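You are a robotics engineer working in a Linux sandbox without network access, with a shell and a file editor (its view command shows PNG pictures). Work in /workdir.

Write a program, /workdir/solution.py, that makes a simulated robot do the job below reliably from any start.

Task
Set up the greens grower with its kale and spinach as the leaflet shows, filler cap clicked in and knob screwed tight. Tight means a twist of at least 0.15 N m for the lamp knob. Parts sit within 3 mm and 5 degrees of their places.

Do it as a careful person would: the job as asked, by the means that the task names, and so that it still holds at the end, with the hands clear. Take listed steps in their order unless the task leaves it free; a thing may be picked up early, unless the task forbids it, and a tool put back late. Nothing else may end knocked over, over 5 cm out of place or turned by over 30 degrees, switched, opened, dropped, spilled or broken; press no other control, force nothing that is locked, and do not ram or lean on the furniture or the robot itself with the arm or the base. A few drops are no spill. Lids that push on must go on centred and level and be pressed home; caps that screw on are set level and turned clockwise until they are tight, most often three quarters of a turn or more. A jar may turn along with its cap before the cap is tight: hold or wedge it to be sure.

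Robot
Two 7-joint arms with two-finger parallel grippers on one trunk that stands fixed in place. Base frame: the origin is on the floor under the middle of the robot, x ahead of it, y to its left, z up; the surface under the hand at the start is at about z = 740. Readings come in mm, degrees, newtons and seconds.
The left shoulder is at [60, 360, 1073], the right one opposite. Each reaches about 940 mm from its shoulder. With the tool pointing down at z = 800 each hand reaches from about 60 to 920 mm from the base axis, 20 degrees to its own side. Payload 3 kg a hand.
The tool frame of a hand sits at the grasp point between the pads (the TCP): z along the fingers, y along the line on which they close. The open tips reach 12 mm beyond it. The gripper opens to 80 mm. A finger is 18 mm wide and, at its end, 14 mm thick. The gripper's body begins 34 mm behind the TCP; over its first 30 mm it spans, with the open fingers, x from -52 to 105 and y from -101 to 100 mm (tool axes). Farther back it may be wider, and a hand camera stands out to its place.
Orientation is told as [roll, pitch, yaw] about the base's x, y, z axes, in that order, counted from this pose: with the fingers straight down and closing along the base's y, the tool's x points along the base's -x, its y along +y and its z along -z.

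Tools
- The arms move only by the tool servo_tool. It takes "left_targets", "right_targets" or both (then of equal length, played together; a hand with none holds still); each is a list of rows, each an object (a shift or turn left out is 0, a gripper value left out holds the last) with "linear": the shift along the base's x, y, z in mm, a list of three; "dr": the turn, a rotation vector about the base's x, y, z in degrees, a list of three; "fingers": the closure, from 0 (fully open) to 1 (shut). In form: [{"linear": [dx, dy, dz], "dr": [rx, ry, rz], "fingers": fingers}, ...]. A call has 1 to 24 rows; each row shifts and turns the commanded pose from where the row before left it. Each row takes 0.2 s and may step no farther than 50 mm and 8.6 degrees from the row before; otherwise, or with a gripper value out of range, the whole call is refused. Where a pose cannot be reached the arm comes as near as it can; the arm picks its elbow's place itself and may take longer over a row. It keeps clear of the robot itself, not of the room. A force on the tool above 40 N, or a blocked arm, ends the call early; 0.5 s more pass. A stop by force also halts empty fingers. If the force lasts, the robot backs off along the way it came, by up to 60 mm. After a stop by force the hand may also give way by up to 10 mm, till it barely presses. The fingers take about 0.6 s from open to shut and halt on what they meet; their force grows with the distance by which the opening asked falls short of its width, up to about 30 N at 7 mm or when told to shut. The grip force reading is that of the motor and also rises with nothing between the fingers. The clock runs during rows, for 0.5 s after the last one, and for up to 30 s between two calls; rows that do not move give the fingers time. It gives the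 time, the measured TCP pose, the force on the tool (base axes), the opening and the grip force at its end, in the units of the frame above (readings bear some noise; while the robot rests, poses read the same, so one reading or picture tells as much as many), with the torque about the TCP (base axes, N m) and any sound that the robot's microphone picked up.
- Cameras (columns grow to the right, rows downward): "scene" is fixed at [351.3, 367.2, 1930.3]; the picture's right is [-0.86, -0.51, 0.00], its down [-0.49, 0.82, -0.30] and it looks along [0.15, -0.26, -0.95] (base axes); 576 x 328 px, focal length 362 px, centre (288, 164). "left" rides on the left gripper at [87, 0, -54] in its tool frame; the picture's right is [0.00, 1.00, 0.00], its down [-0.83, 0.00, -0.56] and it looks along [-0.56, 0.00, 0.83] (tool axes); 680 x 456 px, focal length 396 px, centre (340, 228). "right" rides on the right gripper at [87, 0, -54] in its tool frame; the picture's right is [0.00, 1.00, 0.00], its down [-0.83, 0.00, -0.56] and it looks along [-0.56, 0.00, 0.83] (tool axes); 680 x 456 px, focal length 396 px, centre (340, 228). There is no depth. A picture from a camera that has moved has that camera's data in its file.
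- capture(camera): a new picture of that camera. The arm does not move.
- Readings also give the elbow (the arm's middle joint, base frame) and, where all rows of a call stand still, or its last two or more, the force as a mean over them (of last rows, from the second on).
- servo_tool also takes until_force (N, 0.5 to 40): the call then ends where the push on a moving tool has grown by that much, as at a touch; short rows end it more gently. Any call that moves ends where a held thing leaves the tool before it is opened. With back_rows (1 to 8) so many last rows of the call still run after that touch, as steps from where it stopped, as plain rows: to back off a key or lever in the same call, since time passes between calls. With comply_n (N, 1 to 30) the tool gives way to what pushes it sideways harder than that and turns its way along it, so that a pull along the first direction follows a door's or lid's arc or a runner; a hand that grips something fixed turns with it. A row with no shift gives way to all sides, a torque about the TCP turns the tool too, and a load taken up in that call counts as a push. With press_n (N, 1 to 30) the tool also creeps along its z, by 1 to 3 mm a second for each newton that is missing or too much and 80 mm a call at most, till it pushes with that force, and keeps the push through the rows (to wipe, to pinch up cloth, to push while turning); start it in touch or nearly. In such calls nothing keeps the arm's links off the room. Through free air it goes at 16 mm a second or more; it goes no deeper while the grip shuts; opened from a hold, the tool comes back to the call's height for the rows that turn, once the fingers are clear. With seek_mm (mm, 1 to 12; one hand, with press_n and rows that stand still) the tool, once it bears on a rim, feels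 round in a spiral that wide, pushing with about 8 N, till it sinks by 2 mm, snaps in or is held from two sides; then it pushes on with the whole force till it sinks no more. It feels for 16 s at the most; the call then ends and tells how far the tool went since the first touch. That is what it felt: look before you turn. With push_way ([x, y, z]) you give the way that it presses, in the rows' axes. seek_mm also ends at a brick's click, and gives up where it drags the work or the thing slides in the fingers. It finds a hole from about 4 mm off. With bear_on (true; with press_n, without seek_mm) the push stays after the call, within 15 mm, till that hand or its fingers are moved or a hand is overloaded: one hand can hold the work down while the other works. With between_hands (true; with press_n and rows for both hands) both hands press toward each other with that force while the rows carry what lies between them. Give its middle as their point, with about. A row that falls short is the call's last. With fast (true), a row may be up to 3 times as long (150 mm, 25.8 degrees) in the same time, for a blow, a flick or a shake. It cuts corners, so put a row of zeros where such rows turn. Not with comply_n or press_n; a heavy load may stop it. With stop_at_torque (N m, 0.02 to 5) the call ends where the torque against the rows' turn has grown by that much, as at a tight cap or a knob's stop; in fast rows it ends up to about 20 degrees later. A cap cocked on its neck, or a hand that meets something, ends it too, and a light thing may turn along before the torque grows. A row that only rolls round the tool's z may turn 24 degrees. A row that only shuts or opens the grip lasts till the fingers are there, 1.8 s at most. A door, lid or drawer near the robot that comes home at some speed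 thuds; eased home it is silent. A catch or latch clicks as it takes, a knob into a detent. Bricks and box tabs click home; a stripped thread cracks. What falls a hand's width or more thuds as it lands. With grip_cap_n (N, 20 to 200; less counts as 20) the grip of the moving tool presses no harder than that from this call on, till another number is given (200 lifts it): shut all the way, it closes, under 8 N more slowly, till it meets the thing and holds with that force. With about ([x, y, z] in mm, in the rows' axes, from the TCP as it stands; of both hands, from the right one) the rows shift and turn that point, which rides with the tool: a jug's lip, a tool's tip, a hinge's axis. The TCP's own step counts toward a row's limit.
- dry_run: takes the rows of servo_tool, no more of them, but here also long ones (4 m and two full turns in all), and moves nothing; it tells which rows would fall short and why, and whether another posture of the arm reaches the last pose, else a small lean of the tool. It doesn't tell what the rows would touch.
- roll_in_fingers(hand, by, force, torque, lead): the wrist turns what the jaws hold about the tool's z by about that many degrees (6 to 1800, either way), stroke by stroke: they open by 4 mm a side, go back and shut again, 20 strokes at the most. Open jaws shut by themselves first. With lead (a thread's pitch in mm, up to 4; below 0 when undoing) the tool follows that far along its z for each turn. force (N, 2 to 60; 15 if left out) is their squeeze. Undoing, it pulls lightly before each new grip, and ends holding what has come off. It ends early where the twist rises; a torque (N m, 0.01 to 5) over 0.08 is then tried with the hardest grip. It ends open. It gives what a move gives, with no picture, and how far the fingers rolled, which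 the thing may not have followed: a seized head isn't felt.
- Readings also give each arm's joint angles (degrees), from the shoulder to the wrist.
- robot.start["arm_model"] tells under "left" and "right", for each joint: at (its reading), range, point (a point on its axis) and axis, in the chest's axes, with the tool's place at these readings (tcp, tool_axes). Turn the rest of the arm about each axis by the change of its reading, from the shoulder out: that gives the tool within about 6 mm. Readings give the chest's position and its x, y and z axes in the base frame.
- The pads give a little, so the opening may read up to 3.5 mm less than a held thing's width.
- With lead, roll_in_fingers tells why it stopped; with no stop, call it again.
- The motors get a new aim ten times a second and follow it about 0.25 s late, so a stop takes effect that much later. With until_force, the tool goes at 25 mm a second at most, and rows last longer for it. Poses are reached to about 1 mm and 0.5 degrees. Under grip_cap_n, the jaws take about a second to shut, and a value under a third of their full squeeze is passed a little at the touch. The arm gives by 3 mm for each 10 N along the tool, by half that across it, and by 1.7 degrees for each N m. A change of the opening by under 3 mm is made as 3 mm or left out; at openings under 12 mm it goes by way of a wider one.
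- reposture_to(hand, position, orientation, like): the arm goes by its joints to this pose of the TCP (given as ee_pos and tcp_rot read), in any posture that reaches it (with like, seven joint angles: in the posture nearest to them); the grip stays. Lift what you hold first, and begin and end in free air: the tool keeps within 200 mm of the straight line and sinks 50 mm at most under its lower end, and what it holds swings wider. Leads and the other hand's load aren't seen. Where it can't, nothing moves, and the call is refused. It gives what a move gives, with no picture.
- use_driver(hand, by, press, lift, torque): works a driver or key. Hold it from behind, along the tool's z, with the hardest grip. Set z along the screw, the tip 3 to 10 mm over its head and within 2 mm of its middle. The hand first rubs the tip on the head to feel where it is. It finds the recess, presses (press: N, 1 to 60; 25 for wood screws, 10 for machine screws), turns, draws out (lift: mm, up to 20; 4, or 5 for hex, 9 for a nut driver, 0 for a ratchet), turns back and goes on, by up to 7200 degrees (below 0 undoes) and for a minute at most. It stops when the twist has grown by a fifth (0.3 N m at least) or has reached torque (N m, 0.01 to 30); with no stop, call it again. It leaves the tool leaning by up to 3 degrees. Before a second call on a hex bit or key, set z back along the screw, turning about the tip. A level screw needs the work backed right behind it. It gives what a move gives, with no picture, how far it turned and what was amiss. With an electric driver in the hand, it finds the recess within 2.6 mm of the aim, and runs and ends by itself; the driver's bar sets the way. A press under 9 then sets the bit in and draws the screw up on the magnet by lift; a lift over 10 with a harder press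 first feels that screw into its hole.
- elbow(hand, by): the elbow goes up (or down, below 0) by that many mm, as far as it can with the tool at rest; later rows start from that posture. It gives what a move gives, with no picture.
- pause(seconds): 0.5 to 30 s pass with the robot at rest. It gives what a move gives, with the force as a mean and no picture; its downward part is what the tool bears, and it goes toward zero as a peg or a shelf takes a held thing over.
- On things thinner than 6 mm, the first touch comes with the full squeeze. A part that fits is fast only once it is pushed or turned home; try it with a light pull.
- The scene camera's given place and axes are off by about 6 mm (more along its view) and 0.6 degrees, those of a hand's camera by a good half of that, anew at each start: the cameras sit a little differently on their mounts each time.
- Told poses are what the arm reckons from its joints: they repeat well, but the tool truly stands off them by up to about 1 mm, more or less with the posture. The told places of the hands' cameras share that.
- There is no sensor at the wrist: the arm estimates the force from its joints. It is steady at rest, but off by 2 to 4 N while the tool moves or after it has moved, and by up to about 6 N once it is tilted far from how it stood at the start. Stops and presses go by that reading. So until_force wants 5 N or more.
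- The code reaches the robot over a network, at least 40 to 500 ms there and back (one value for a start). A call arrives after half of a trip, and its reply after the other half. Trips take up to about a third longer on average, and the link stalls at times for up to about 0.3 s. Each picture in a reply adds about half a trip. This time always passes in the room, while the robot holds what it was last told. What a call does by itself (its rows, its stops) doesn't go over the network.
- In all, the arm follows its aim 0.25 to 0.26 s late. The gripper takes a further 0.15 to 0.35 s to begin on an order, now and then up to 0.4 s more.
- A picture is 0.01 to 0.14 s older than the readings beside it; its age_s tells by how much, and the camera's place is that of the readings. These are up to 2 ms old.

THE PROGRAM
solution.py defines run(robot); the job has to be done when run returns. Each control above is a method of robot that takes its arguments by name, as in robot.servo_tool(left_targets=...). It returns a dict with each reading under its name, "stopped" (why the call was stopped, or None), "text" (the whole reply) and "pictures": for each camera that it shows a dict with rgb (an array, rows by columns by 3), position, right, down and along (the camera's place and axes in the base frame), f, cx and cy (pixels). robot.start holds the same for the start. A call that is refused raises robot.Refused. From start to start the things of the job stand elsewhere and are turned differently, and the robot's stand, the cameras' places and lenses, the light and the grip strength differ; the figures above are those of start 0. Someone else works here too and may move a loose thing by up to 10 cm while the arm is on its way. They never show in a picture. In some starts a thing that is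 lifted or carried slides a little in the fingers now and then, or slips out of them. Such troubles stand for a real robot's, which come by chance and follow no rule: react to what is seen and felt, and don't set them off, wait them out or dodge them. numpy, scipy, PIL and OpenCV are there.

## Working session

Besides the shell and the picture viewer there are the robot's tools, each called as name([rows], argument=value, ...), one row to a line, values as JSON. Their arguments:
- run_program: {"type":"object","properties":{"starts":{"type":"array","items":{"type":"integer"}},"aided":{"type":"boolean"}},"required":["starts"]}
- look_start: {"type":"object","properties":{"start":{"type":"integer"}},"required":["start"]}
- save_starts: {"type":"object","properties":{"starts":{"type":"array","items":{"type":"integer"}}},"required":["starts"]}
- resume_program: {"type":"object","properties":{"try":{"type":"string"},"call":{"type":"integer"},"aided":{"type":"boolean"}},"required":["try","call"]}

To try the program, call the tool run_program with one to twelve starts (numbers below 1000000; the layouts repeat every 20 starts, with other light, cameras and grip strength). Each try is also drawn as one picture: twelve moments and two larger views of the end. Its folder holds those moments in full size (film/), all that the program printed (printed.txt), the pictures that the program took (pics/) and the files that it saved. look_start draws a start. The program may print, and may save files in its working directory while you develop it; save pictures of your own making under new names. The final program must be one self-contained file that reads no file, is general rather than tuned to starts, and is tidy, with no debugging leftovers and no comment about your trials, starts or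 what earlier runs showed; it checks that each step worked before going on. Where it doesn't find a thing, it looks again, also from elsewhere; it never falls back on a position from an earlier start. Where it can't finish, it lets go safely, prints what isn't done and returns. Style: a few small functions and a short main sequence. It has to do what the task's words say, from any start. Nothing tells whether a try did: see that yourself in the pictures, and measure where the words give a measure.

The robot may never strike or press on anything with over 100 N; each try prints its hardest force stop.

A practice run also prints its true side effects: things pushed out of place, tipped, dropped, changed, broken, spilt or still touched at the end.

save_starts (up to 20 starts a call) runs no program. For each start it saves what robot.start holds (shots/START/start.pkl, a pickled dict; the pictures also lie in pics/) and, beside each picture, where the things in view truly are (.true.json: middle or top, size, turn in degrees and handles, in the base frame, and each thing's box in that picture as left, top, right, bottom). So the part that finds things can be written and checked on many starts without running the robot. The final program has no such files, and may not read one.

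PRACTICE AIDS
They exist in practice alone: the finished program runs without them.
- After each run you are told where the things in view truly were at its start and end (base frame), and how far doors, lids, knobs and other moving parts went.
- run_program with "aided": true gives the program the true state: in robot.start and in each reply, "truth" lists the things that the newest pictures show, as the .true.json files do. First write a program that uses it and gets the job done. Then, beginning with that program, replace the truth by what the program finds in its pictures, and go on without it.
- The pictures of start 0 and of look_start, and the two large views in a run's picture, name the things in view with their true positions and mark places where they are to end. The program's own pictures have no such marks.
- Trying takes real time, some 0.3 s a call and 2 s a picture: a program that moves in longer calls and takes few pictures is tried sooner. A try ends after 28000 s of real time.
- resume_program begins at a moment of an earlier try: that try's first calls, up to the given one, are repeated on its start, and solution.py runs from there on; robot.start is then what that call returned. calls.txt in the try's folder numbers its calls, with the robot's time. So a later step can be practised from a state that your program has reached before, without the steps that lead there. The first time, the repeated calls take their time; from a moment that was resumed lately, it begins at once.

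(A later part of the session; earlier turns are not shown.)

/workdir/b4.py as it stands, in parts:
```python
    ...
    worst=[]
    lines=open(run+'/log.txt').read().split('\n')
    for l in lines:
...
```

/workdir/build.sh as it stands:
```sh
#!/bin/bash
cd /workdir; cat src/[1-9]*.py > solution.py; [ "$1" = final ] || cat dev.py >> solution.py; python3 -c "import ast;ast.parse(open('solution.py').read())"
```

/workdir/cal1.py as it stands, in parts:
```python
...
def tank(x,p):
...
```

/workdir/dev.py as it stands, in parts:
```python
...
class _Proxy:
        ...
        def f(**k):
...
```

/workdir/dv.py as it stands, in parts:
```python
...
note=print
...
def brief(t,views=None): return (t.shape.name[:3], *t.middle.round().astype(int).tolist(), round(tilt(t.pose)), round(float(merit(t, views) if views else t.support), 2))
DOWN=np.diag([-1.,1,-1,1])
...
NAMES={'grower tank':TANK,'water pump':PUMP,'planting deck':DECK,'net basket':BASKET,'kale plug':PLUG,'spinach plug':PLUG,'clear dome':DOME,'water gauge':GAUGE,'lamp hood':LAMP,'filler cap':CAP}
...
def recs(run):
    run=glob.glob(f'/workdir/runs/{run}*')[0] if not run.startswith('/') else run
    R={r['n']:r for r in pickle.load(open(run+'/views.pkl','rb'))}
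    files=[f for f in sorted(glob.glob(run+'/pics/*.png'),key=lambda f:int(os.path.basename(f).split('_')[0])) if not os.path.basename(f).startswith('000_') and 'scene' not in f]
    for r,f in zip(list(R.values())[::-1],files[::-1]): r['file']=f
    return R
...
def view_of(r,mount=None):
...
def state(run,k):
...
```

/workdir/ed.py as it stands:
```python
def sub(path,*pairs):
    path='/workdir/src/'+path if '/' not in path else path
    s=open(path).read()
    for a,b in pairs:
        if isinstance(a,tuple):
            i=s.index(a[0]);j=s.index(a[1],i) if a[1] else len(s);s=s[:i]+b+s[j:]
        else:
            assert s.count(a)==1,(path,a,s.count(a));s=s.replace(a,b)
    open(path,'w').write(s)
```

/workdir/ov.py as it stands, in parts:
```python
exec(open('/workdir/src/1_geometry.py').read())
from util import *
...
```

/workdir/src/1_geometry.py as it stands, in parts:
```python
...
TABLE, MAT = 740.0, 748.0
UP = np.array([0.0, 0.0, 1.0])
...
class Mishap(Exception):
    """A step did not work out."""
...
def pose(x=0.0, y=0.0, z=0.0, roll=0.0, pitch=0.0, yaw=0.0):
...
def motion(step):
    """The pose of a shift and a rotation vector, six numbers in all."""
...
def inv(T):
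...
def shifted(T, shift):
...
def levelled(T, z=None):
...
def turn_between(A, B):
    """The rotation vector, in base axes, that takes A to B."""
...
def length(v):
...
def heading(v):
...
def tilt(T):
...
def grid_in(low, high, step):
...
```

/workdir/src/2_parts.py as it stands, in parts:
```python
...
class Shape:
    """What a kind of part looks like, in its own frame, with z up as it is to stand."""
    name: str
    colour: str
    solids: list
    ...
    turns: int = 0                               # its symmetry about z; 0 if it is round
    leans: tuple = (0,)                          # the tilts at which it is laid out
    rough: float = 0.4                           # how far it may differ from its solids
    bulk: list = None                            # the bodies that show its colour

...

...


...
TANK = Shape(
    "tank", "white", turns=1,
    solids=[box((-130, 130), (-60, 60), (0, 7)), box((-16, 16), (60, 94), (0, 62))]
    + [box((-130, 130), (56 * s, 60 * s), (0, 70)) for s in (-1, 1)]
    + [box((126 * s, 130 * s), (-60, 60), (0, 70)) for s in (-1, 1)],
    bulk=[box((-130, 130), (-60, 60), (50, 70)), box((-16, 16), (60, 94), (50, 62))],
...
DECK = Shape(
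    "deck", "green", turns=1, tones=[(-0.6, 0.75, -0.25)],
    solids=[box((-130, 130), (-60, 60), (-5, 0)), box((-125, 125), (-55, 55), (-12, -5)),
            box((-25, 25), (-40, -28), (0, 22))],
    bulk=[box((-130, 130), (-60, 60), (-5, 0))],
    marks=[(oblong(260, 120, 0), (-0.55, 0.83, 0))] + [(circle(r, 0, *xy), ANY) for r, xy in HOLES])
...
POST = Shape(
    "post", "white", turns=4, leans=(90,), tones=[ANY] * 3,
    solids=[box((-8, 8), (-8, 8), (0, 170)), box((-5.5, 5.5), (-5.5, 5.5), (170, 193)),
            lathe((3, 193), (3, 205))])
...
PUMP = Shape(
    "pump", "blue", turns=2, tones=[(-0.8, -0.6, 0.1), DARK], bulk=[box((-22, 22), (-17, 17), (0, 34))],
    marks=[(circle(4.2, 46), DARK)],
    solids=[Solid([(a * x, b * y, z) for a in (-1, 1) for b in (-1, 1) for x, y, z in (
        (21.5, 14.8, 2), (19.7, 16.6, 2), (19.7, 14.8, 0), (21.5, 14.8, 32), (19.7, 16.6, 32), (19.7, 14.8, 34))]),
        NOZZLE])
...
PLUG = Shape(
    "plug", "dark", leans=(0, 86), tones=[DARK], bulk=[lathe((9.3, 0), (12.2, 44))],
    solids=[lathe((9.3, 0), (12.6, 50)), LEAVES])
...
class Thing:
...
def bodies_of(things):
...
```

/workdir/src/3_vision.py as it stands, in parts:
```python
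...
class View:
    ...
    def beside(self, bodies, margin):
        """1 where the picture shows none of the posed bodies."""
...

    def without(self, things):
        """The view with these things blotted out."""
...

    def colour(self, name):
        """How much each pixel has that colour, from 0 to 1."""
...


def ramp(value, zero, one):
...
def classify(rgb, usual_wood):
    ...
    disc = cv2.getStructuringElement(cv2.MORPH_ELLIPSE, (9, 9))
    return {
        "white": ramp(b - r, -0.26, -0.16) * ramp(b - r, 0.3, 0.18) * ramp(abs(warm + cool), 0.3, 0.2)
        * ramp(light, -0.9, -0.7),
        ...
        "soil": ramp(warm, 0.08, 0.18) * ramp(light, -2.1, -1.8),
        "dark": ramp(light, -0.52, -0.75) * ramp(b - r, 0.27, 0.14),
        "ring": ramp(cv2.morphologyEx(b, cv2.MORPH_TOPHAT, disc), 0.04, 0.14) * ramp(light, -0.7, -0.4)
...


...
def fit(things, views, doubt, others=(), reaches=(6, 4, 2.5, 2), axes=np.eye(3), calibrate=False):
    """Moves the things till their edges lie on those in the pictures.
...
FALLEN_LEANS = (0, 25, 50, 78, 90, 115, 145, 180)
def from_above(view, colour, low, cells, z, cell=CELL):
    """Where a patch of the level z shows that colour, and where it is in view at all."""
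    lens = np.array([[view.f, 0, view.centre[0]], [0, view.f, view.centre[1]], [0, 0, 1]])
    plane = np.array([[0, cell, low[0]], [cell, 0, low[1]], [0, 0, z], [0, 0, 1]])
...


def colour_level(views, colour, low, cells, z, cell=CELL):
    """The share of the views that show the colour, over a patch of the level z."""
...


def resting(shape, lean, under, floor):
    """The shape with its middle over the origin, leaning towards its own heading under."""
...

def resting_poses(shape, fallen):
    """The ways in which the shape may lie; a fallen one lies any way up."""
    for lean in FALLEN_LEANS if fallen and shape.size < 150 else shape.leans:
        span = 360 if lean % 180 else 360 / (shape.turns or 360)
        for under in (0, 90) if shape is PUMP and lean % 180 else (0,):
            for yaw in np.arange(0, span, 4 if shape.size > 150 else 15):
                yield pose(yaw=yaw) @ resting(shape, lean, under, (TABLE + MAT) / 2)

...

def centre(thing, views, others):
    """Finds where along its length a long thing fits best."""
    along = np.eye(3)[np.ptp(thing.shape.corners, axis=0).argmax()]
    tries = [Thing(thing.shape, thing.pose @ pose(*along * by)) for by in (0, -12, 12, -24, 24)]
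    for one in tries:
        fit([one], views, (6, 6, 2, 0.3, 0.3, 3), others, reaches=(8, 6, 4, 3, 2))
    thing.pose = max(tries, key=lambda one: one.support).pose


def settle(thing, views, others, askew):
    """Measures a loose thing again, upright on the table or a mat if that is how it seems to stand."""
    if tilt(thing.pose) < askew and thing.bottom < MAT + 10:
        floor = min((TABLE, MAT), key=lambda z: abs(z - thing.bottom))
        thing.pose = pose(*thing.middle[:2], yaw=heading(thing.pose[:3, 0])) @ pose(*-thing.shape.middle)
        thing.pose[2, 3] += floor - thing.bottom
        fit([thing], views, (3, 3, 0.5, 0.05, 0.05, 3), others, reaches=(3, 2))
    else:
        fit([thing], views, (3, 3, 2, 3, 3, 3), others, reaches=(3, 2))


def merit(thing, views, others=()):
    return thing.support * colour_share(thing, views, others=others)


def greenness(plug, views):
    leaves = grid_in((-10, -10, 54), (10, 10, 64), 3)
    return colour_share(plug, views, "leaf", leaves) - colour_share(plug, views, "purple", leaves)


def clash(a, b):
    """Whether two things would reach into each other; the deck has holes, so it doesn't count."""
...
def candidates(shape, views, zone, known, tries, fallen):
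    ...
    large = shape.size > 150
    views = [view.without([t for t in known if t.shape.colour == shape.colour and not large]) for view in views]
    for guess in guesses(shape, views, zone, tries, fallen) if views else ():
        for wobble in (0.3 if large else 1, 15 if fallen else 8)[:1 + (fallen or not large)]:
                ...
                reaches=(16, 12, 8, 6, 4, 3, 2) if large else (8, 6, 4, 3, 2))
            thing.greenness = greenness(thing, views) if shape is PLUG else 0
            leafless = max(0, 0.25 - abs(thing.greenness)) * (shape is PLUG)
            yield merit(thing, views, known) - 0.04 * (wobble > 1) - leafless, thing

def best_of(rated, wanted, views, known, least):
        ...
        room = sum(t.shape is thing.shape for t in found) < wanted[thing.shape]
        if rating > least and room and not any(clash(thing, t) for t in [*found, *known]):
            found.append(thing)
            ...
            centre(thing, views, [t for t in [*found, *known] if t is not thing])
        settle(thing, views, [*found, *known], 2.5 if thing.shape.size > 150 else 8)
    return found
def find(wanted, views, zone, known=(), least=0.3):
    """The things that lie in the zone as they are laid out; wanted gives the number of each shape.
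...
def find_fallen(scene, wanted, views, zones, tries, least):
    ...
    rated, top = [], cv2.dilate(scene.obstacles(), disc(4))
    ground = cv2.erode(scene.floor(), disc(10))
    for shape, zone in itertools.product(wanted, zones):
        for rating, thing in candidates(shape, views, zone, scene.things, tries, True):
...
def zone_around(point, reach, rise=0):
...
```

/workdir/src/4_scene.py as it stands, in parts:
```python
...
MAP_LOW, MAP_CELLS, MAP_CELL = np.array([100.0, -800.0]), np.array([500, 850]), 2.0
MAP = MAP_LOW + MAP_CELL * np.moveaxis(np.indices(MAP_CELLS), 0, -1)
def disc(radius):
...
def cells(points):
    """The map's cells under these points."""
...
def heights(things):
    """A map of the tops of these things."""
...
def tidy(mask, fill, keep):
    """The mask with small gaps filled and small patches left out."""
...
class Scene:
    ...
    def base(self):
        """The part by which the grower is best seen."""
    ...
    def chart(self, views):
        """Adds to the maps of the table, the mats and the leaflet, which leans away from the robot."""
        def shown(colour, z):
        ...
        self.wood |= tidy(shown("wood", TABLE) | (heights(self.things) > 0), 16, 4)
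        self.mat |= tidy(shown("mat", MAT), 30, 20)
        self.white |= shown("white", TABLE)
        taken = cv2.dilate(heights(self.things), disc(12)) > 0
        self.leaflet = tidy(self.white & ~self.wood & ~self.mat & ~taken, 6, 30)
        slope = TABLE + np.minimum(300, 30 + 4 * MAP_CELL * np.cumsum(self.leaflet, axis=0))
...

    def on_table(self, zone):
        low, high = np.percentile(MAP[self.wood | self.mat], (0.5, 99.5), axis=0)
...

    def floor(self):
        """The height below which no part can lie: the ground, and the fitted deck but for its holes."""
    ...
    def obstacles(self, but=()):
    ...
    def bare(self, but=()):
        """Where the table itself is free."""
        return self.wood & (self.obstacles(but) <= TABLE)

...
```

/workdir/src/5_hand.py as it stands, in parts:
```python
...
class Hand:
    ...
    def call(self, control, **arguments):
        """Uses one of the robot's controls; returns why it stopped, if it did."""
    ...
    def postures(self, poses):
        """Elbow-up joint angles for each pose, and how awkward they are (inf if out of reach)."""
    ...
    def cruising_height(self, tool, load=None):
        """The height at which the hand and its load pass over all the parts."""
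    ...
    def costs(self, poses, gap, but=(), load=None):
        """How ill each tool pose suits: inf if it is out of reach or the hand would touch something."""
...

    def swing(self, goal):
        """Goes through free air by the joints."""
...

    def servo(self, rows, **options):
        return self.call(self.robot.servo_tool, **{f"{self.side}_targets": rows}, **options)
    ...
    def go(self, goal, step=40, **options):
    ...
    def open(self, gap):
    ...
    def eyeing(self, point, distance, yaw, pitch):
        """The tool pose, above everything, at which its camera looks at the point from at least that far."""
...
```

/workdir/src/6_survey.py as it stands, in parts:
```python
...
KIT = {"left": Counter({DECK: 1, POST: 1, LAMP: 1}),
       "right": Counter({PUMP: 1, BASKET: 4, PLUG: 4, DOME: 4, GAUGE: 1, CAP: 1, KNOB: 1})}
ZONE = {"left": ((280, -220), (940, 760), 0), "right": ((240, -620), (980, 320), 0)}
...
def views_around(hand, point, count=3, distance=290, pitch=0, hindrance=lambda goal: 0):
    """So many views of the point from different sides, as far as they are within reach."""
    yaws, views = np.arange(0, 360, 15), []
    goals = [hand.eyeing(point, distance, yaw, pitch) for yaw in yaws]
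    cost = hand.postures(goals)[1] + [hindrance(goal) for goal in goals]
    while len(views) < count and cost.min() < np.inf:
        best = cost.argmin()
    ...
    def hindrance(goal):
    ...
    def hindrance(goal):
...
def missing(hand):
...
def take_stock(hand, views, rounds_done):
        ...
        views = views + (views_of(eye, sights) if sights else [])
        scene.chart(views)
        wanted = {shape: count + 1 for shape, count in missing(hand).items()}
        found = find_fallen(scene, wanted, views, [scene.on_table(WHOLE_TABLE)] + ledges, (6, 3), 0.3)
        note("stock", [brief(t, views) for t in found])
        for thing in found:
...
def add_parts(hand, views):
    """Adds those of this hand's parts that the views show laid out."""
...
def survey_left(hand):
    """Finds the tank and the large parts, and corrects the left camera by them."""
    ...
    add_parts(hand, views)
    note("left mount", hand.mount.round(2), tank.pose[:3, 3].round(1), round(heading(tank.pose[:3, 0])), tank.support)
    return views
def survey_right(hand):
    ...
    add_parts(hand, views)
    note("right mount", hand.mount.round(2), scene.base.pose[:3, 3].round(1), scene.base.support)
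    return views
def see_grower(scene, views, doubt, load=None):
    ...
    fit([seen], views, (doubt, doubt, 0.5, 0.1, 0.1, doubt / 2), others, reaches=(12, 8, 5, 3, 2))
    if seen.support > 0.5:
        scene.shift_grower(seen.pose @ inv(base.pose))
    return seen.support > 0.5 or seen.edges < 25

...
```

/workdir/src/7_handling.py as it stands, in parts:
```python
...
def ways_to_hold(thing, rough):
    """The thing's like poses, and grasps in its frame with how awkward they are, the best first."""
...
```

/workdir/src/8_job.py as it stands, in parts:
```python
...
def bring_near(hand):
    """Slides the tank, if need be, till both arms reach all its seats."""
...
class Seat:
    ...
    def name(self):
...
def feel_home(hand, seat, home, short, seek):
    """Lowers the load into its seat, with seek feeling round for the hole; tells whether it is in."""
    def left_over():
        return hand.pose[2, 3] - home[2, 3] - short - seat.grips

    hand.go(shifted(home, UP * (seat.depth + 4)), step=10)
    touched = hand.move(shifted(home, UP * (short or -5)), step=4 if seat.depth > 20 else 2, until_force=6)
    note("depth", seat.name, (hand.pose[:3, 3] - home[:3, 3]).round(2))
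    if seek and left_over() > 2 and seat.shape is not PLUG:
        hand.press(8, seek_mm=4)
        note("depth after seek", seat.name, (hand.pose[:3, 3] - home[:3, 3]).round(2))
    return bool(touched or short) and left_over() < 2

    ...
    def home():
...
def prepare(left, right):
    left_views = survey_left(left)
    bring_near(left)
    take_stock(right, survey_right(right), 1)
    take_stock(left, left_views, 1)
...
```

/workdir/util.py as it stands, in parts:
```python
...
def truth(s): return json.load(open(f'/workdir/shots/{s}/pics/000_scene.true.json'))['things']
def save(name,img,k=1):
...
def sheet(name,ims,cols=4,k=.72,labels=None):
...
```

View /workdir/v/a.png

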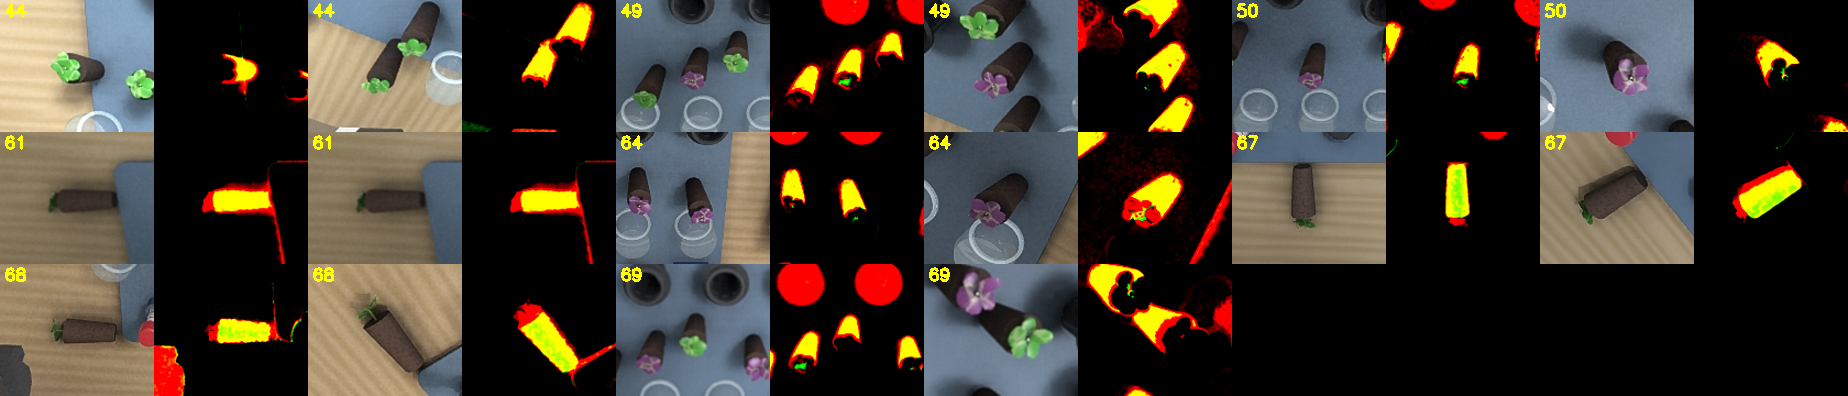

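```bash
cd /workdir; cp -r src src_v14; cat > e1.py <<'E'
from ed import sub
sub('2_parts.py' if 0 else '1_geometry.py')
E
grep -n "leans: tuple\|^POST\|^PLUG" -A1 src/*.py | head -20; cat > e1.py <<'E'
from ed import sub
import glob
def where(text): return [f.split('/')[-1] for f in glob.glob('/workdir/src/*.py') if text in open(f).read()][0]
sub(where('leans: tuple'),('''    rough: float = 0.4 ''','''    props: float = 0                             # how high above its mat it is laid out
    rough: float = 0.4 '''))
sub('2_parts.py',('"post", "white", turns=4, leans=(90,),','"post", "white", turns=4, leans=(90,), props=7,'),('"plug", "dark"','"plug", "peat"'))
sub('3_vision.py',
(('    def without(self, things):','    def colour(self'),'''    def warp(self, low, z, cell):
        """The homography from a map of the level z, which begins at low, to the picture."""
        lens = np.array([[self.f, 0, self.centre[0]], [0, self.f, self.centre[1]], [0, 0, 1]])
        return lens @ inv(self.camera)[:3] @ np.array([[0, cell, low[0]], [cell, 0, low[1]], [0, 0, z], [0, 0, 1]])

    def only(self, mask):
        """The view with all else blotted out."""
        view = copy.copy(self)
        view.clear = self.clear * mask
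        return view

'''),
('''    return {
        "white"''','''    peat = ramp(warm + cool, -0.04, 0.03) * ramp(warm, 0.02, 0.09) * ramp(cool, 0.16, 0.08) * ramp(light, -0.25, -0.42)
    return {
        "white"'''),
('''        "dark": ramp(light, -0.52, -0.75) * ramp(b - r, 0.27, 0.14),''','''        "peat": peat,
        "dark": ramp(light, -0.52, -0.75) * ramp(b - r, 0.27, 0.14) * (1 - peat),'''),
(('    lens = np.array([[view.f','def colour_level'),'''    return np.array([cv2.warpPerspective(image, view.warp(low, z, cell), (int(cells[1]), int(cells[0])),
                                         flags=cv2.INTER_LINEAR | cv2.WARP_INVERSE_MAP)
                     for image in (view.colour(colour).astype(np.float32) * view.clear, view.clear)])


'''),
('''    for lean in FALLEN_LEANS if fallen and shape.size < 150 else shape.leans:
''','''    leans = FALLEN_LEANS if fallen and shape.size < 150 else shape.leans
    for lean, floor in itertools.product(leans, [(TABLE + MAT) / 2] + [MAT + shape.props] * bool(shape.props)):
'''),
('resting(shape, lean, under, (TABLE + MAT) / 2)','resting(shape, lean, under, floor)'),
('''    views = [view.without([t for t in known if t.shape.colour == shape.colour and not large]) for view in views]
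''','''    alike_in_colour = [t for t in known if t.shape.colour == shape.colour and t.top > TABLE + zone[2] + 10]
    views = [view.only(view.beside(bodies_of(alike_in_colour), 2)) for view in views]
'''),
('''    ground = cv2.erode(scene.floor(), disc(10))
''','''    ground, views = cv2.erode(scene.floor(), disc(10)), scene.past_leaflet(views)
'''))
sub('4_scene.py',
('tidy(shown("mat", MAT), 30, 20)','tidy(shown("mat", MAT), 44, 30)'),
('~taken, 6, 30)','~taken, 12, 44)'),
(('    def on_table(self','    def floor(self'),'''    def past_leaflet(self, views):
        """The views with the leaflet, whose pictures look like parts, blotted out."""
        mask = cv2.dilate(self.leaflet.astype(np.float32), disc(6))
        return [v.only(1 - cv2.warpPerspective(mask, v.warp(MAP_LOW, TABLE, MAP_CELL), v.clear.shape[::-1]))
                for v in views]

    def around_mats(self, margin):
        """The corners of the mats' surroundings, which reach farther towards the robot."""
        low, high = np.percentile(MAP[self.mat | (heights(self.things) > 0)], (0.5, 99.5), axis=0)
        return low - margin - [80, 0], high + margin

    def on_table(self, zone):
        low, high = self.around_mats(170)
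        return np.maximum(zone[0], low), np.minimum(zone[1], high), zone[2]

'''),
('''        return self.wood & (self.obstacles(but) <= TABLE)''','''        low, high = self.around_mats(120)
        return self.wood & (self.obstacles(but) <= TABLE) & ((MAP > low) & (MAP < high)).all(-1)'''))
sub('5_hand.py',
(('    def swing(self','    def servo('),'''    def reposture(self, goal):
        joints, cost = self.postures([goal])
        if np.isinf(cost[0]):
            raise Mishap("a pose is out of reach")
        angles = Rotation.from_matrix((goal @ DOWN)[:3, :3]).as_euler("xyz", degrees=True)
        stopped = self.call(self.robot.reposture_to, hand=self.side, position=goal[:3, 3].tolist(),
                            orientation=angles.tolist(), like=joints[0].tolist())
        self.aim = self.pose if stopped else goal
        if stopped:
            raise Mishap(stopped)

    def swing(self, goal):
        """Goes through free air by the joints; with a load, the first part straight if they find no way."""
        for part in (1 / 3, 1 / 2, 1, 0):
            try:
                return self.reposture(goal)
            except Refusal:
                if not (part and self.load):
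                    self.refused.append(goal)
                    raise
            turned = motion([0, 0, 0, *turn_between(self.aim, goal) * part]) @ shifted(self.aim, -self.aim[:3, 3])
            self.go(shifted(turned, (self.aim + (goal - self.aim) * part)[:3, 3]))
            self.aim = self.pose

'''))
sub('6_survey.py',
(('    yaws, views = np.arange(0, 360, 15), []','    while len(views) < count'),'''    yaws, leans = grid_in((0, 0), (345, 30), 15).T
    goals, views = [hand.eyeing(point, distance, yaw, pitch - lean) for yaw, lean in zip(yaws, leans)], []
    cost = hand.postures(goals)[1] + [hindrance(goal) for goal in goals] + 8 * leans
'''),
('''    scene.chart(views)
    for least in (0.5, 0.35):
        found = find(missing(hand), views, scene.on_table(ZONE[hand.side]), scene.things, least)
''','''    for least in (0.62, 0.35):
        scene.chart(views)
        found = find(missing(hand), scene.past_leaflet(views), scene.on_table(ZONE[hand.side]), scene.things, least)
'''),
('return seen.support > 0.5 or seen.edges < 25','return seen.support > 0.5 or seen.edges < 25 or seen.support > 0.35 and moved < 1.5'),
('''    if seen.support > 0.5:
        scene.shift_grower''','''    moved = length(seen.middle - base.middle)
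    if seen.support > 0.5:
        scene.shift_grower'''))
sub('8_job.py',
('''    def left_over():
        return hand.pose[2, 3] - home[2, 3] - short - seat.grips
''','''    def is_in():
        return hand.pose[2, 3] - home[2, 3] - short - seat.grips < (9 if seat.depth > 20 and not short else 2)
'''),
('UP * (short or -5)','UP * (short or -12)'),
('seek and left_over() > 2 and','seek and not is_in() and'),('and left_over() < 2','and is_in()'),
('''    left_views = survey_left(left)
    bring_near(left)
''','''    scene, left_views = left.scene, survey_left(left)
    large = list(scene.loose)
    scene.loose += find(KIT["right"], scene.past_leaflet(left_views), zone_around(scene.base.middle, 300), scene.things)
    note("near", [brief(t) for t in scene.loose])
    bring_near(left)
    scene.loose = large
'''))
E
python3 e1.py; ./build.sh; cat > reg3.py <<'E'
from dv import *
import dv,sys,types,re
dv.note=lambda *a:0
for run in sys.argv[1:]:
    t0=time.time();R=recs(run);old,L0,R0=state(run,0);s=int(run.split('start')[1])%20
    log=open(glob.glob(f'runs/{run}*')[0]+'/log.txt').read()
    nl,nr=[int(re.findall(r'#(\d+)',log[:log.index(k)])[-1]) for k in('left mount','right mount')]
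    V=[view_of(r,L0.mount) for n,r in R.items() if n<=nl];W=[view_of(r,R0.mount) for n,r in R.items() if nl<n<=nr and r['side']=='right']
    sc=Scene();f=find({TANK:1,DECK:1},V,ZONE['left']);tank,deck=sorted(f,key=lambda t:t.shape is DECK);sc.grower,sc.loose=[tank],[deck]
    L=types.SimpleNamespace(side='left',scene=sc);Rt=types.SimpleNamespace(side='right',scene=sc)
    add_parts(L,V);print(run,[brief(t,V) for t in sc.loose[1:]],round(time.time()-t0))
    near=find(KIT['right'],sc.past_leaflet(V),zone_around(tank.middle,300),sc.things)
    sc.grower=old.grower;add_parts(Rt,W);bad=[]
    print('   near',len(near),'false',[brief(t,V) for t in near if min([length(t.middle-x.middle) for x in sc.loose if x.shape is t.shape]+[99])>9],'missed',[brief(t) for t in sc.loose[3:] if abs(t.middle-tank.middle)[:2].max()<250 and min([length(t.middle-x.middle) for x in near]+[99])>9])
    for t in truth(s):
        sh=NAMES.get(t['name'])
        if sh in(None,TANK,DECK): continue
        m=np.array(t['centre']);d=min([length((x.middle-m)[:2]) for x in sc.things if x.shape is sh]+[99])
        if d>10: bad.append((t['name'],m.round().tolist(),round(d)))
    ms=sorted((round(float(merit(t,V if t.shape in KIT['left'] else W,sc.things)),2),t.shape.name[:3]) for t in sc.loose)
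    print('  ',round(time.time()-t0),'miss',[x.name for x in missing(L)+missing(Rt)],bad,ms[:4],flush=True)
    im=np.zeros((*MAP_CELLS,3),np.uint8);im[sc.wood]=(120,100,80);im[sc.bare()]=(190,160,120);im[sc.mat]=(80,110,160);im[sc.leaflet]=255;im[heights(sc.things)>0]=(255,0,0)
    save('map'+run[-2:],cv2.resize(im[::-1,::-1],None,fx=.5,fy=.5,interpolation=cv2.INTER_AREA))
E
export OMP_NUM_THREADS=1; (python3 reg3.py 019_start66 019_start67 016_start62 016_start63 > o1.txt 2>&1 & python3 reg3.py 019_start68 019_start69 016_start64 016_start65 > o2.txt 2>&1; wait); cat o1.txt o2.txt
```

```text
src/2_parts.py:15:    leans: tuple = (0,)                          # the tilts at which it is laid out
src/2_parts.py-16-    rough: float = 0.4                           # how far it may differ from its solids
--
src/2_parts.py:61:POST = Shape(
src/2_parts.py-62-    "post", "white", turns=4, leans=(90,), tones=[ANY] * 3,
--
src/2_parts.py:76:PLUG = Shape(
src/2_parts.py-77-    "plug", "dark", leans=(0, 86), tones=[DARK], bulk=[lathe((9.3, 0), (12.2, 44))],
019_start66 [('lam', 539, 496, 760, 0, 0.86), ('pos', 457, 486, 764, 90, 0.75)] 16
   near 9 false [] missed []
   44 miss [] [] [(0.51, 'plu'), (0.54, 'gau'), (0.58, 'bas'), (0.58, 'plu')]
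019_start67 [('lam', 589, 310, 760, 0, 0.88), ('pos', 507, 310, 763, 90, 0.82)] 14
   near 8 false [('kno', 458, -227, 758, 0, 0.37)] missed []
   34 miss [] [] [(0.58, 'plu'), (0.64, 'plu'), (0.65, 'dec'), (0.74, 'pum')]
016_start62 [('lam', 543, 439, 760, 0, 0.93), ('pos', 460, 443, 763, 90, 0.88)] 12
   near 10 false [('bas', 489, -143, 768, 77, 0.32)] missed []
   45 miss [] [] [(0.63, 'dec'), (0.66, 'plu'), (0.69, 'plu'), (0.69, 'plu')]
016_start63 [('pos', 572, 423, 764, 90, 0.8), ('lam', 654, 420, 760, 0, 0.95)] 13
   near 9 false [('kno', 593, -180, 758, 0, 0.25)] missed []
   35 miss [] [] [(0.61, 'plu'), (0.63, 'plu'), (0.63, 'plu'), (0.69, 'dec')]
019_start68 [('pos', 556, 498, 763, 90, 0.75), ('lam', 639, 508, 760, 0, 0.86)] 14
   near 8 false [('bas', 571, -40, 774, 0, 0.96), ('plu', 661, 41, 751, 85, 0.9), ('bas', 496, -107, 774, 0, 0.44)] missed []
   37 miss ['plug'] [('kale plug', [661.0, 33.0, 751.0], 94), ('net basket', [571.0, -40.0, 774.0], 11)] [(0.6, 'plu'), (0.73, 'dec'), (0.75, 'pos'), (0.76, 'gau')]
019_start69 [('lam', 550, 327, 760, 0, 0.84), ('pos', 467, 364, 763, 90, 0.44)] 14
   near 9 false [('bas', 395, -144, 766, 0, 0.87)] missed [('bas', 396, -149, 774, 0, 0.67)]
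   35 miss [] [] [(0.44, 'pos'), (0.47, 'bas'), (0.57, 'plu'), (0.59, 'plu')]
016_start64 [('lam', 603, 410, 760, 0, 0.83), ('pos', 521, 417, 764, 89, 0.77)] 12
   near 8 false [] missed []
   32 miss [] [] [(0.59, 'plu'), (0.62, 'dec'), (0.65, 'plu'), (0.69, 'plu')]
016_start65 [('lam', 645, 429, 760, 0, 0.92), ('pos', 562, 431, 763, 90, 0.72)] 11
   near 8 false [('fil', 832, -154, 750, 0, 0.62)] missed [('fil', 827, -142, 758, 0, 0.92)]
   38 miss [] [] [(0.45, 'plu'), (0.51, 'plu'), (0.6, 'plu'), (0.66, 'dec')]
```

```bash
cd /workdir; cat > e1.py <<'E'
from ed import sub
sub('3_vision.py',
(('def centre(thing','def merit('),'''def centre(thing, views, others):
    """Finds where along its length a long thing fits best; returns the gain in merit."""
    shape, before = thing.shape, merit(thing, views, others)
    along = np.eye(3)[np.ptp(shape.corners, axis=0).argmax()] * shape.size
    ends = [np.eye(4)] + [pose(z=205, roll=180)] * (shape is POST)
    tries = [Thing(shape, thing.pose @ end @ pose(*along * by)) for end in ends for by in np.linspace(-0.24, 0.24, 9)]
    for one in tries:
        fit([one], views, (6, 6, 2, 0.3, 0.3, 3), others, reaches=(8, 6, 4, 3, 2))
    best = max([thing] + tries, key=lambda one: merit(one, views, others))
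    thing.pose, thing.support = best.pose, best.support
    return merit(thing, views, others) - before


def settle(thing, views, others, askew):
    """Measures a loose thing again, upright on the table or a mat if that is how it seems to stand."""
    if tilt(thing.pose) < askew and thing.bottom < MAT + 10:
        upright = Thing(thing.shape, levelled(thing.pose @ pose(*thing.shape.middle)) @ pose(*-thing.shape.middle))
        tries = [Thing(thing.shape, shifted(upright.pose, UP * (floor - upright.bottom))) for floor in (TABLE, MAT)]
        for one in tries:
            fit([one], views, (3, 3, 0.5, 0.05, 0.05, 3), [t for t in others if t is not thing], reaches=(6, 4, 3, 2))
        best = max(tries, key=lambda one: one.support - abs(one.bottom - thing.bottom) / 200)
        thing.pose, thing.support = best.pose, best.support
    else:
        fit([thing], views, (3, 3, 2, 3, 3, 3), others, reaches=(3, 2))
    thing.greenness = greenness(thing, views)


'''),
('''    leaves = grid_in((-10, -10, 54), (10, 10, 64), 3)
''','''    if plug.shape is not PLUG:
        return 0
    leaves = grid_in((-10, -10, 54), (10, 10, 64), 3)
'''),
('''            thing.greenness = greenness(thing, views) if shape is PLUG else 0
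            leafless = max(0, 0.25 - abs(thing.greenness)) * (shape is PLUG)
''','''            leafless = max(0, 0.2 - abs(greenness(thing, views))) * (shape is PLUG)
'''),
(('        if rating > least and room','        settle(thing, views, [*found'),'''        if rating > least - 0.15 and room and not any(clash(thing, t) for t in [*found, *known]):
            if thing.shape.size > 150 or thing.lying:
                rating += centre(thing, views, [*found, *known])
            if rating > least:
                found.append(thing)
    for thing in found:
'''))
E
python3 e1.py; ./build.sh; sed -i 's/^    near=find(KIT.*$/    near=[]/;/print(.   near/d' reg3.py; export OMP_NUM_THREADS=1; (python3 reg3.py 019_start66 019_start67 016_start62 016_start63 013_start49 013_start50 > o1.txt 2>&1 & python3 reg3.py 019_start68 019_start69 016_start64 016_start65 013_start61 013_start44 > o2.txt 2>&1; wait); cat o1.txt o2.txt; python3 -c "
from util import *
sheet('a',[np.array(Image.open(f'v/map{s}.png')) for s in (62,63,64,65,66,67,68,69)],4,1)"
```

```text
019_start66 [('lam', 539, 496, 760, 0, 0.86), ('pos', 457, 486, 764, 90, 0.8)] 16
   40 miss [] [] [(0.51, 'plu'), (0.54, 'gau'), (0.58, 'plu'), (0.58, 'plu')]
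019_start67 [('lam', 589, 310, 760, 0, 0.88), ('pos', 507, 310, 763, 90, 0.82)] 18
   34 miss [] [] [(0.58, 'plu'), (0.64, 'plu'), (0.65, 'dec'), (0.74, 'pum')]
016_start62 [('lam', 543, 439, 760, 0, 0.93), ('pos', 460, 443, 763, 90, 0.88)] 15
   43 miss [] [] [(0.63, 'dec'), (0.66, 'plu'), (0.69, 'plu'), (0.7, 'gau')]
016_start63 [('pos', 571, 423, 764, 90, 0.8), ('lam', 654, 420, 760, 0, 0.95)] 14
   32 miss [] [] [(0.61, 'plu'), (0.63, 'plu'), (0.63, 'plu'), (0.69, 'dec')]
013_start49 [('pos', 468, 329, 763, 90, 0.88), ('lam', 551, 328, 760, 0, 0.85)] 15
   31 miss [] [] [(0.48, 'bas'), (0.6, 'plu'), (0.62, 'plu'), (0.65, 'dec')]
013_start50 [('lam', 598, 389, 760, 0, 0.89), ('pos', 516, 398, 763, 90, 0.81)] 15
   30 miss [] [] [(0.51, 'plu'), (0.66, 'dec'), (0.67, 'plu'), (0.7, 'plu')]
019_start68 [('pos', 556, 498, 763, 90, 0.76), ('lam', 639, 508, 760, 0, 0.84)] 19
   42 miss ['plug'] [('kale plug', [661.0, 33.0, 751.0], 94), ('net basket', [571.0, -40.0, 774.0], 11)] [(0.6, 'plu'), (0.73, 'dec'), (0.76, 'gau'), (0.76, 'plu')]
019_start69 [('lam', 550, 327, 760, 0, 0.85), ('pos', 468, 328, 763, 90, 0.91)] 16
   32 miss [] [] [(0.48, 'bas'), (0.56, 'plu'), (0.59, 'plu'), (0.64, 'plu')]
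016_start64 [('lam', 603, 410, 760, 0, 0.83), ('pos', 521, 417, 764, 89, 0.77)] 14
   29 miss [] [] [(0.59, 'plu'), (0.62, 'dec'), (0.65, 'plu'), (0.68, 'plu')]
016_start65 [('lam', 645, 429, 760, 0, 0.92), ('pos', 562, 431, 763, 90, 0.72)] 15
   36 miss [] [] [(0.45, 'plu'), (0.5, 'plu'), (0.6, 'plu'), (0.66, 'dec')]
013_start61 [('lam', 549, 352, 760, 0, 0.87), ('pos', 466, 360, 763, 90, 0.85)] 15
   30 miss [] [] [(0.43, 'plu'), (0.52, 'plu'), (0.62, 'plu'), (0.64, 'dec')]
013_start44 [('lam', 605, 410, 760, 0, 0.92), ('pos', 523, 417, 763, 90, 0.78)] 14
   29 miss [] [] [(0.45, 'plu'), (0.47, 'plu'), (0.56, 'plu'), (0.64, 'plu')]
```

View /workdir/v/a.png

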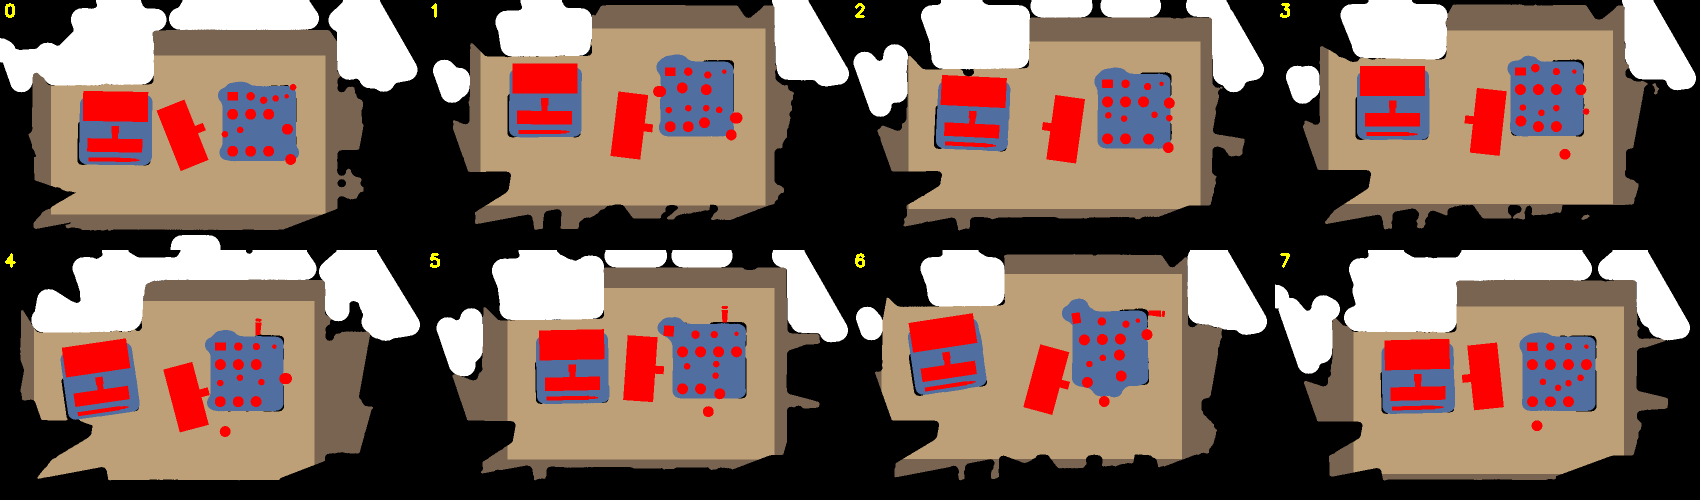

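```bash
cd /workdir; cat > e1.py <<'E'
from ed import sub
sub('4_scene.py',('MAP[self.mat | (heights(self.things) > 0)]','MAP[self.mat if self.mat.any() else self.wood]'))
E
python3 e1.py; grep -A14 "aside right pump" runs/019_start68/log.txt | cut -c1-200 | head -20; cat > b7.py <<'E'
from dv import *
sc,L,R=state('019_start68',0);p=next(t for t in sc.loose if t.shape is PUMP);print(brief(p),heading(p.pose[:3,0]),[brief(t) for t in sc.loose if length(t.middle-p.middle)<130])
for h in (R,L):
  st,gr=ways_to_hold(p,False)
  for g,a in gr:
    P=[T@g for T in st];print(h.side,a,h.costs(P,54,[p]).round(),h.postures(P)[1].round(),h.postures([shifted(T,UP*max(60,h.cruising_height(T)-T[2,3])) for T in P])[1].round(),[T[:3,2].round(1) for T in P])
E
python3 b7.py
```

```text
228 aside right pump 0 to 0 True [ 616. -424.]
250    #88 repos l {} [380.3, 539.4, 1060.1] [0.1, -0.1, 0.0] F [0.4, -1.5, -0.9] g 79.9 0.0  
254    #89 repos r {} [827.0, -6.0, 917.2] [0.1, 25.1, -165.0] F [2.6, -0.7, 0.1] g 79.9 0.1  
256    #90 servo r {'n': 1, 'd': [0, 0, 0], 'f': 0.44} [827.0, -6.0, 916.9] [0.0, 25.1, -165.1] F [2.0, -0.6, -0.5] g 45.1 0.0  
257    #91 servo r {'n': 3, 'd': [0.0, 0.0, -83.9]} [826.5, -6.4, 833.9] [0.0, 25.1, -165.1] F [0.7, 0.1, 0.1] g 45.1 0.0  
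257    #92 capture right
257   fit pump [92] d [-0.89  0.6   0.14] [-0.   0.  -0.2] sup 0.81
259    #93 servo r {'n': 1, 'd': [-0.9, 0.6, -29.9]} [825.0, -5.9, 803.4] [0.1, 25.1, -165.1] F [1.5, -1.4, 1.0] g 45.1 0.0  
261    #94 servo r {'until_force': 8, 'n': 6, 'd': [0.0, 0.0, -30.0]} [825.5, -5.4, 773.5] [0.1, 25.1, -165.1] F [0.6, -0.6, 1.2] g 45.1 0.0  
263    #95 servo r {'grip_cap_n': 200, 'n': 2, 'd': [0, 0, 0], 'f': 1.0} [825.6, -5.3, 773.7] [0.2, 25.2, -165.1] F [-1.2, -0.2, 5.3] g 34.0 28.2  
264    #96 servo r {'n': 3, 'd': [0.0, 0.0, 30.0]} [825.3, -5.7, 802.9] [0.1, 25.1, -165.1] F [1.6, -0.2, -0.6] g 34.0 28.4  
266    #97 servo r {'n': 3, 'd': [0.0, 0.0, 113.8]} [825.4, -5.7, 917.3] [0.1, 25.1, -165.1] F [1.5, -0.5, -1.4] g 34.0 27.4  
268    #98 repos r {} [825.7, -49.2, 914.2] [0.1, 25.0, 179.0] F [2.0, 0.6, 1.0] g 3.3 0.0 STOP stopped (right hand): the held thing left the tool heard: thud / stopped (right hand): the held thing le
268 MISHAP the pump slipped out
268 RECOVER 98 after call 98
('pum', 827, -6, 771, 0, 0.94) 8.915610016402532 [('fil', 813, -109, 758, 0, 0.99), ('dom', 739, -38, 766, 0, 0.88), ('pum', 827, -6, 771, 0, 0.94)]
right 0 [inf inf] [inf inf] [inf inf] [array([-0.,  0., -1.]), array([-0.,  0., -1.])]
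right 42 [inf inf] [inf inf] [inf inf] [array([ 0. , -0.2, -1. ]), array([-0. ,  0.2, -1. ])]
right 42 [inf inf] [inf inf] [inf inf] [array([-0. ,  0.2, -1. ]), array([ 0. , -0.2, -1. ])]
right 78 [inf inf] [inf inf] [inf inf] [array([ 0.1, -0.4, -0.9]), array([-0.1,  0.4, -0.9])]
right 78 [inf inf] [inf inf] [inf inf] [array([-0.1,  0.4, -0.9]), array([ 0.1, -0.4, -0.9])]
left 0 [inf inf] [inf inf] [inf inf] [array([-0.,  0., -1.]), array([-0.,  0., -1.])]
left 42 [inf inf] [inf inf] [inf inf] [array([ 0. , -0.2, -1. ]), array([-0. ,  0.2, -1. ])]
left 42 [inf inf] [inf inf] [inf inf] [array([-0. ,  0.2, -1. ]), array([ 0. , -0.2, -1. ])]
left 78 [inf inf] [inf inf] [inf inf] [array([ 0.1, -0.4, -0.9]), array([-0.1,  0.4, -0.9])]
left 78 [inf inf] [inf inf] [inf 24.] [array([-0.1,  0.4, -0.9]), array([ 0.1, -0.4, -0.9])]
```

```bash
cd /workdir; ./build.sh
```

```text
(no output)
```

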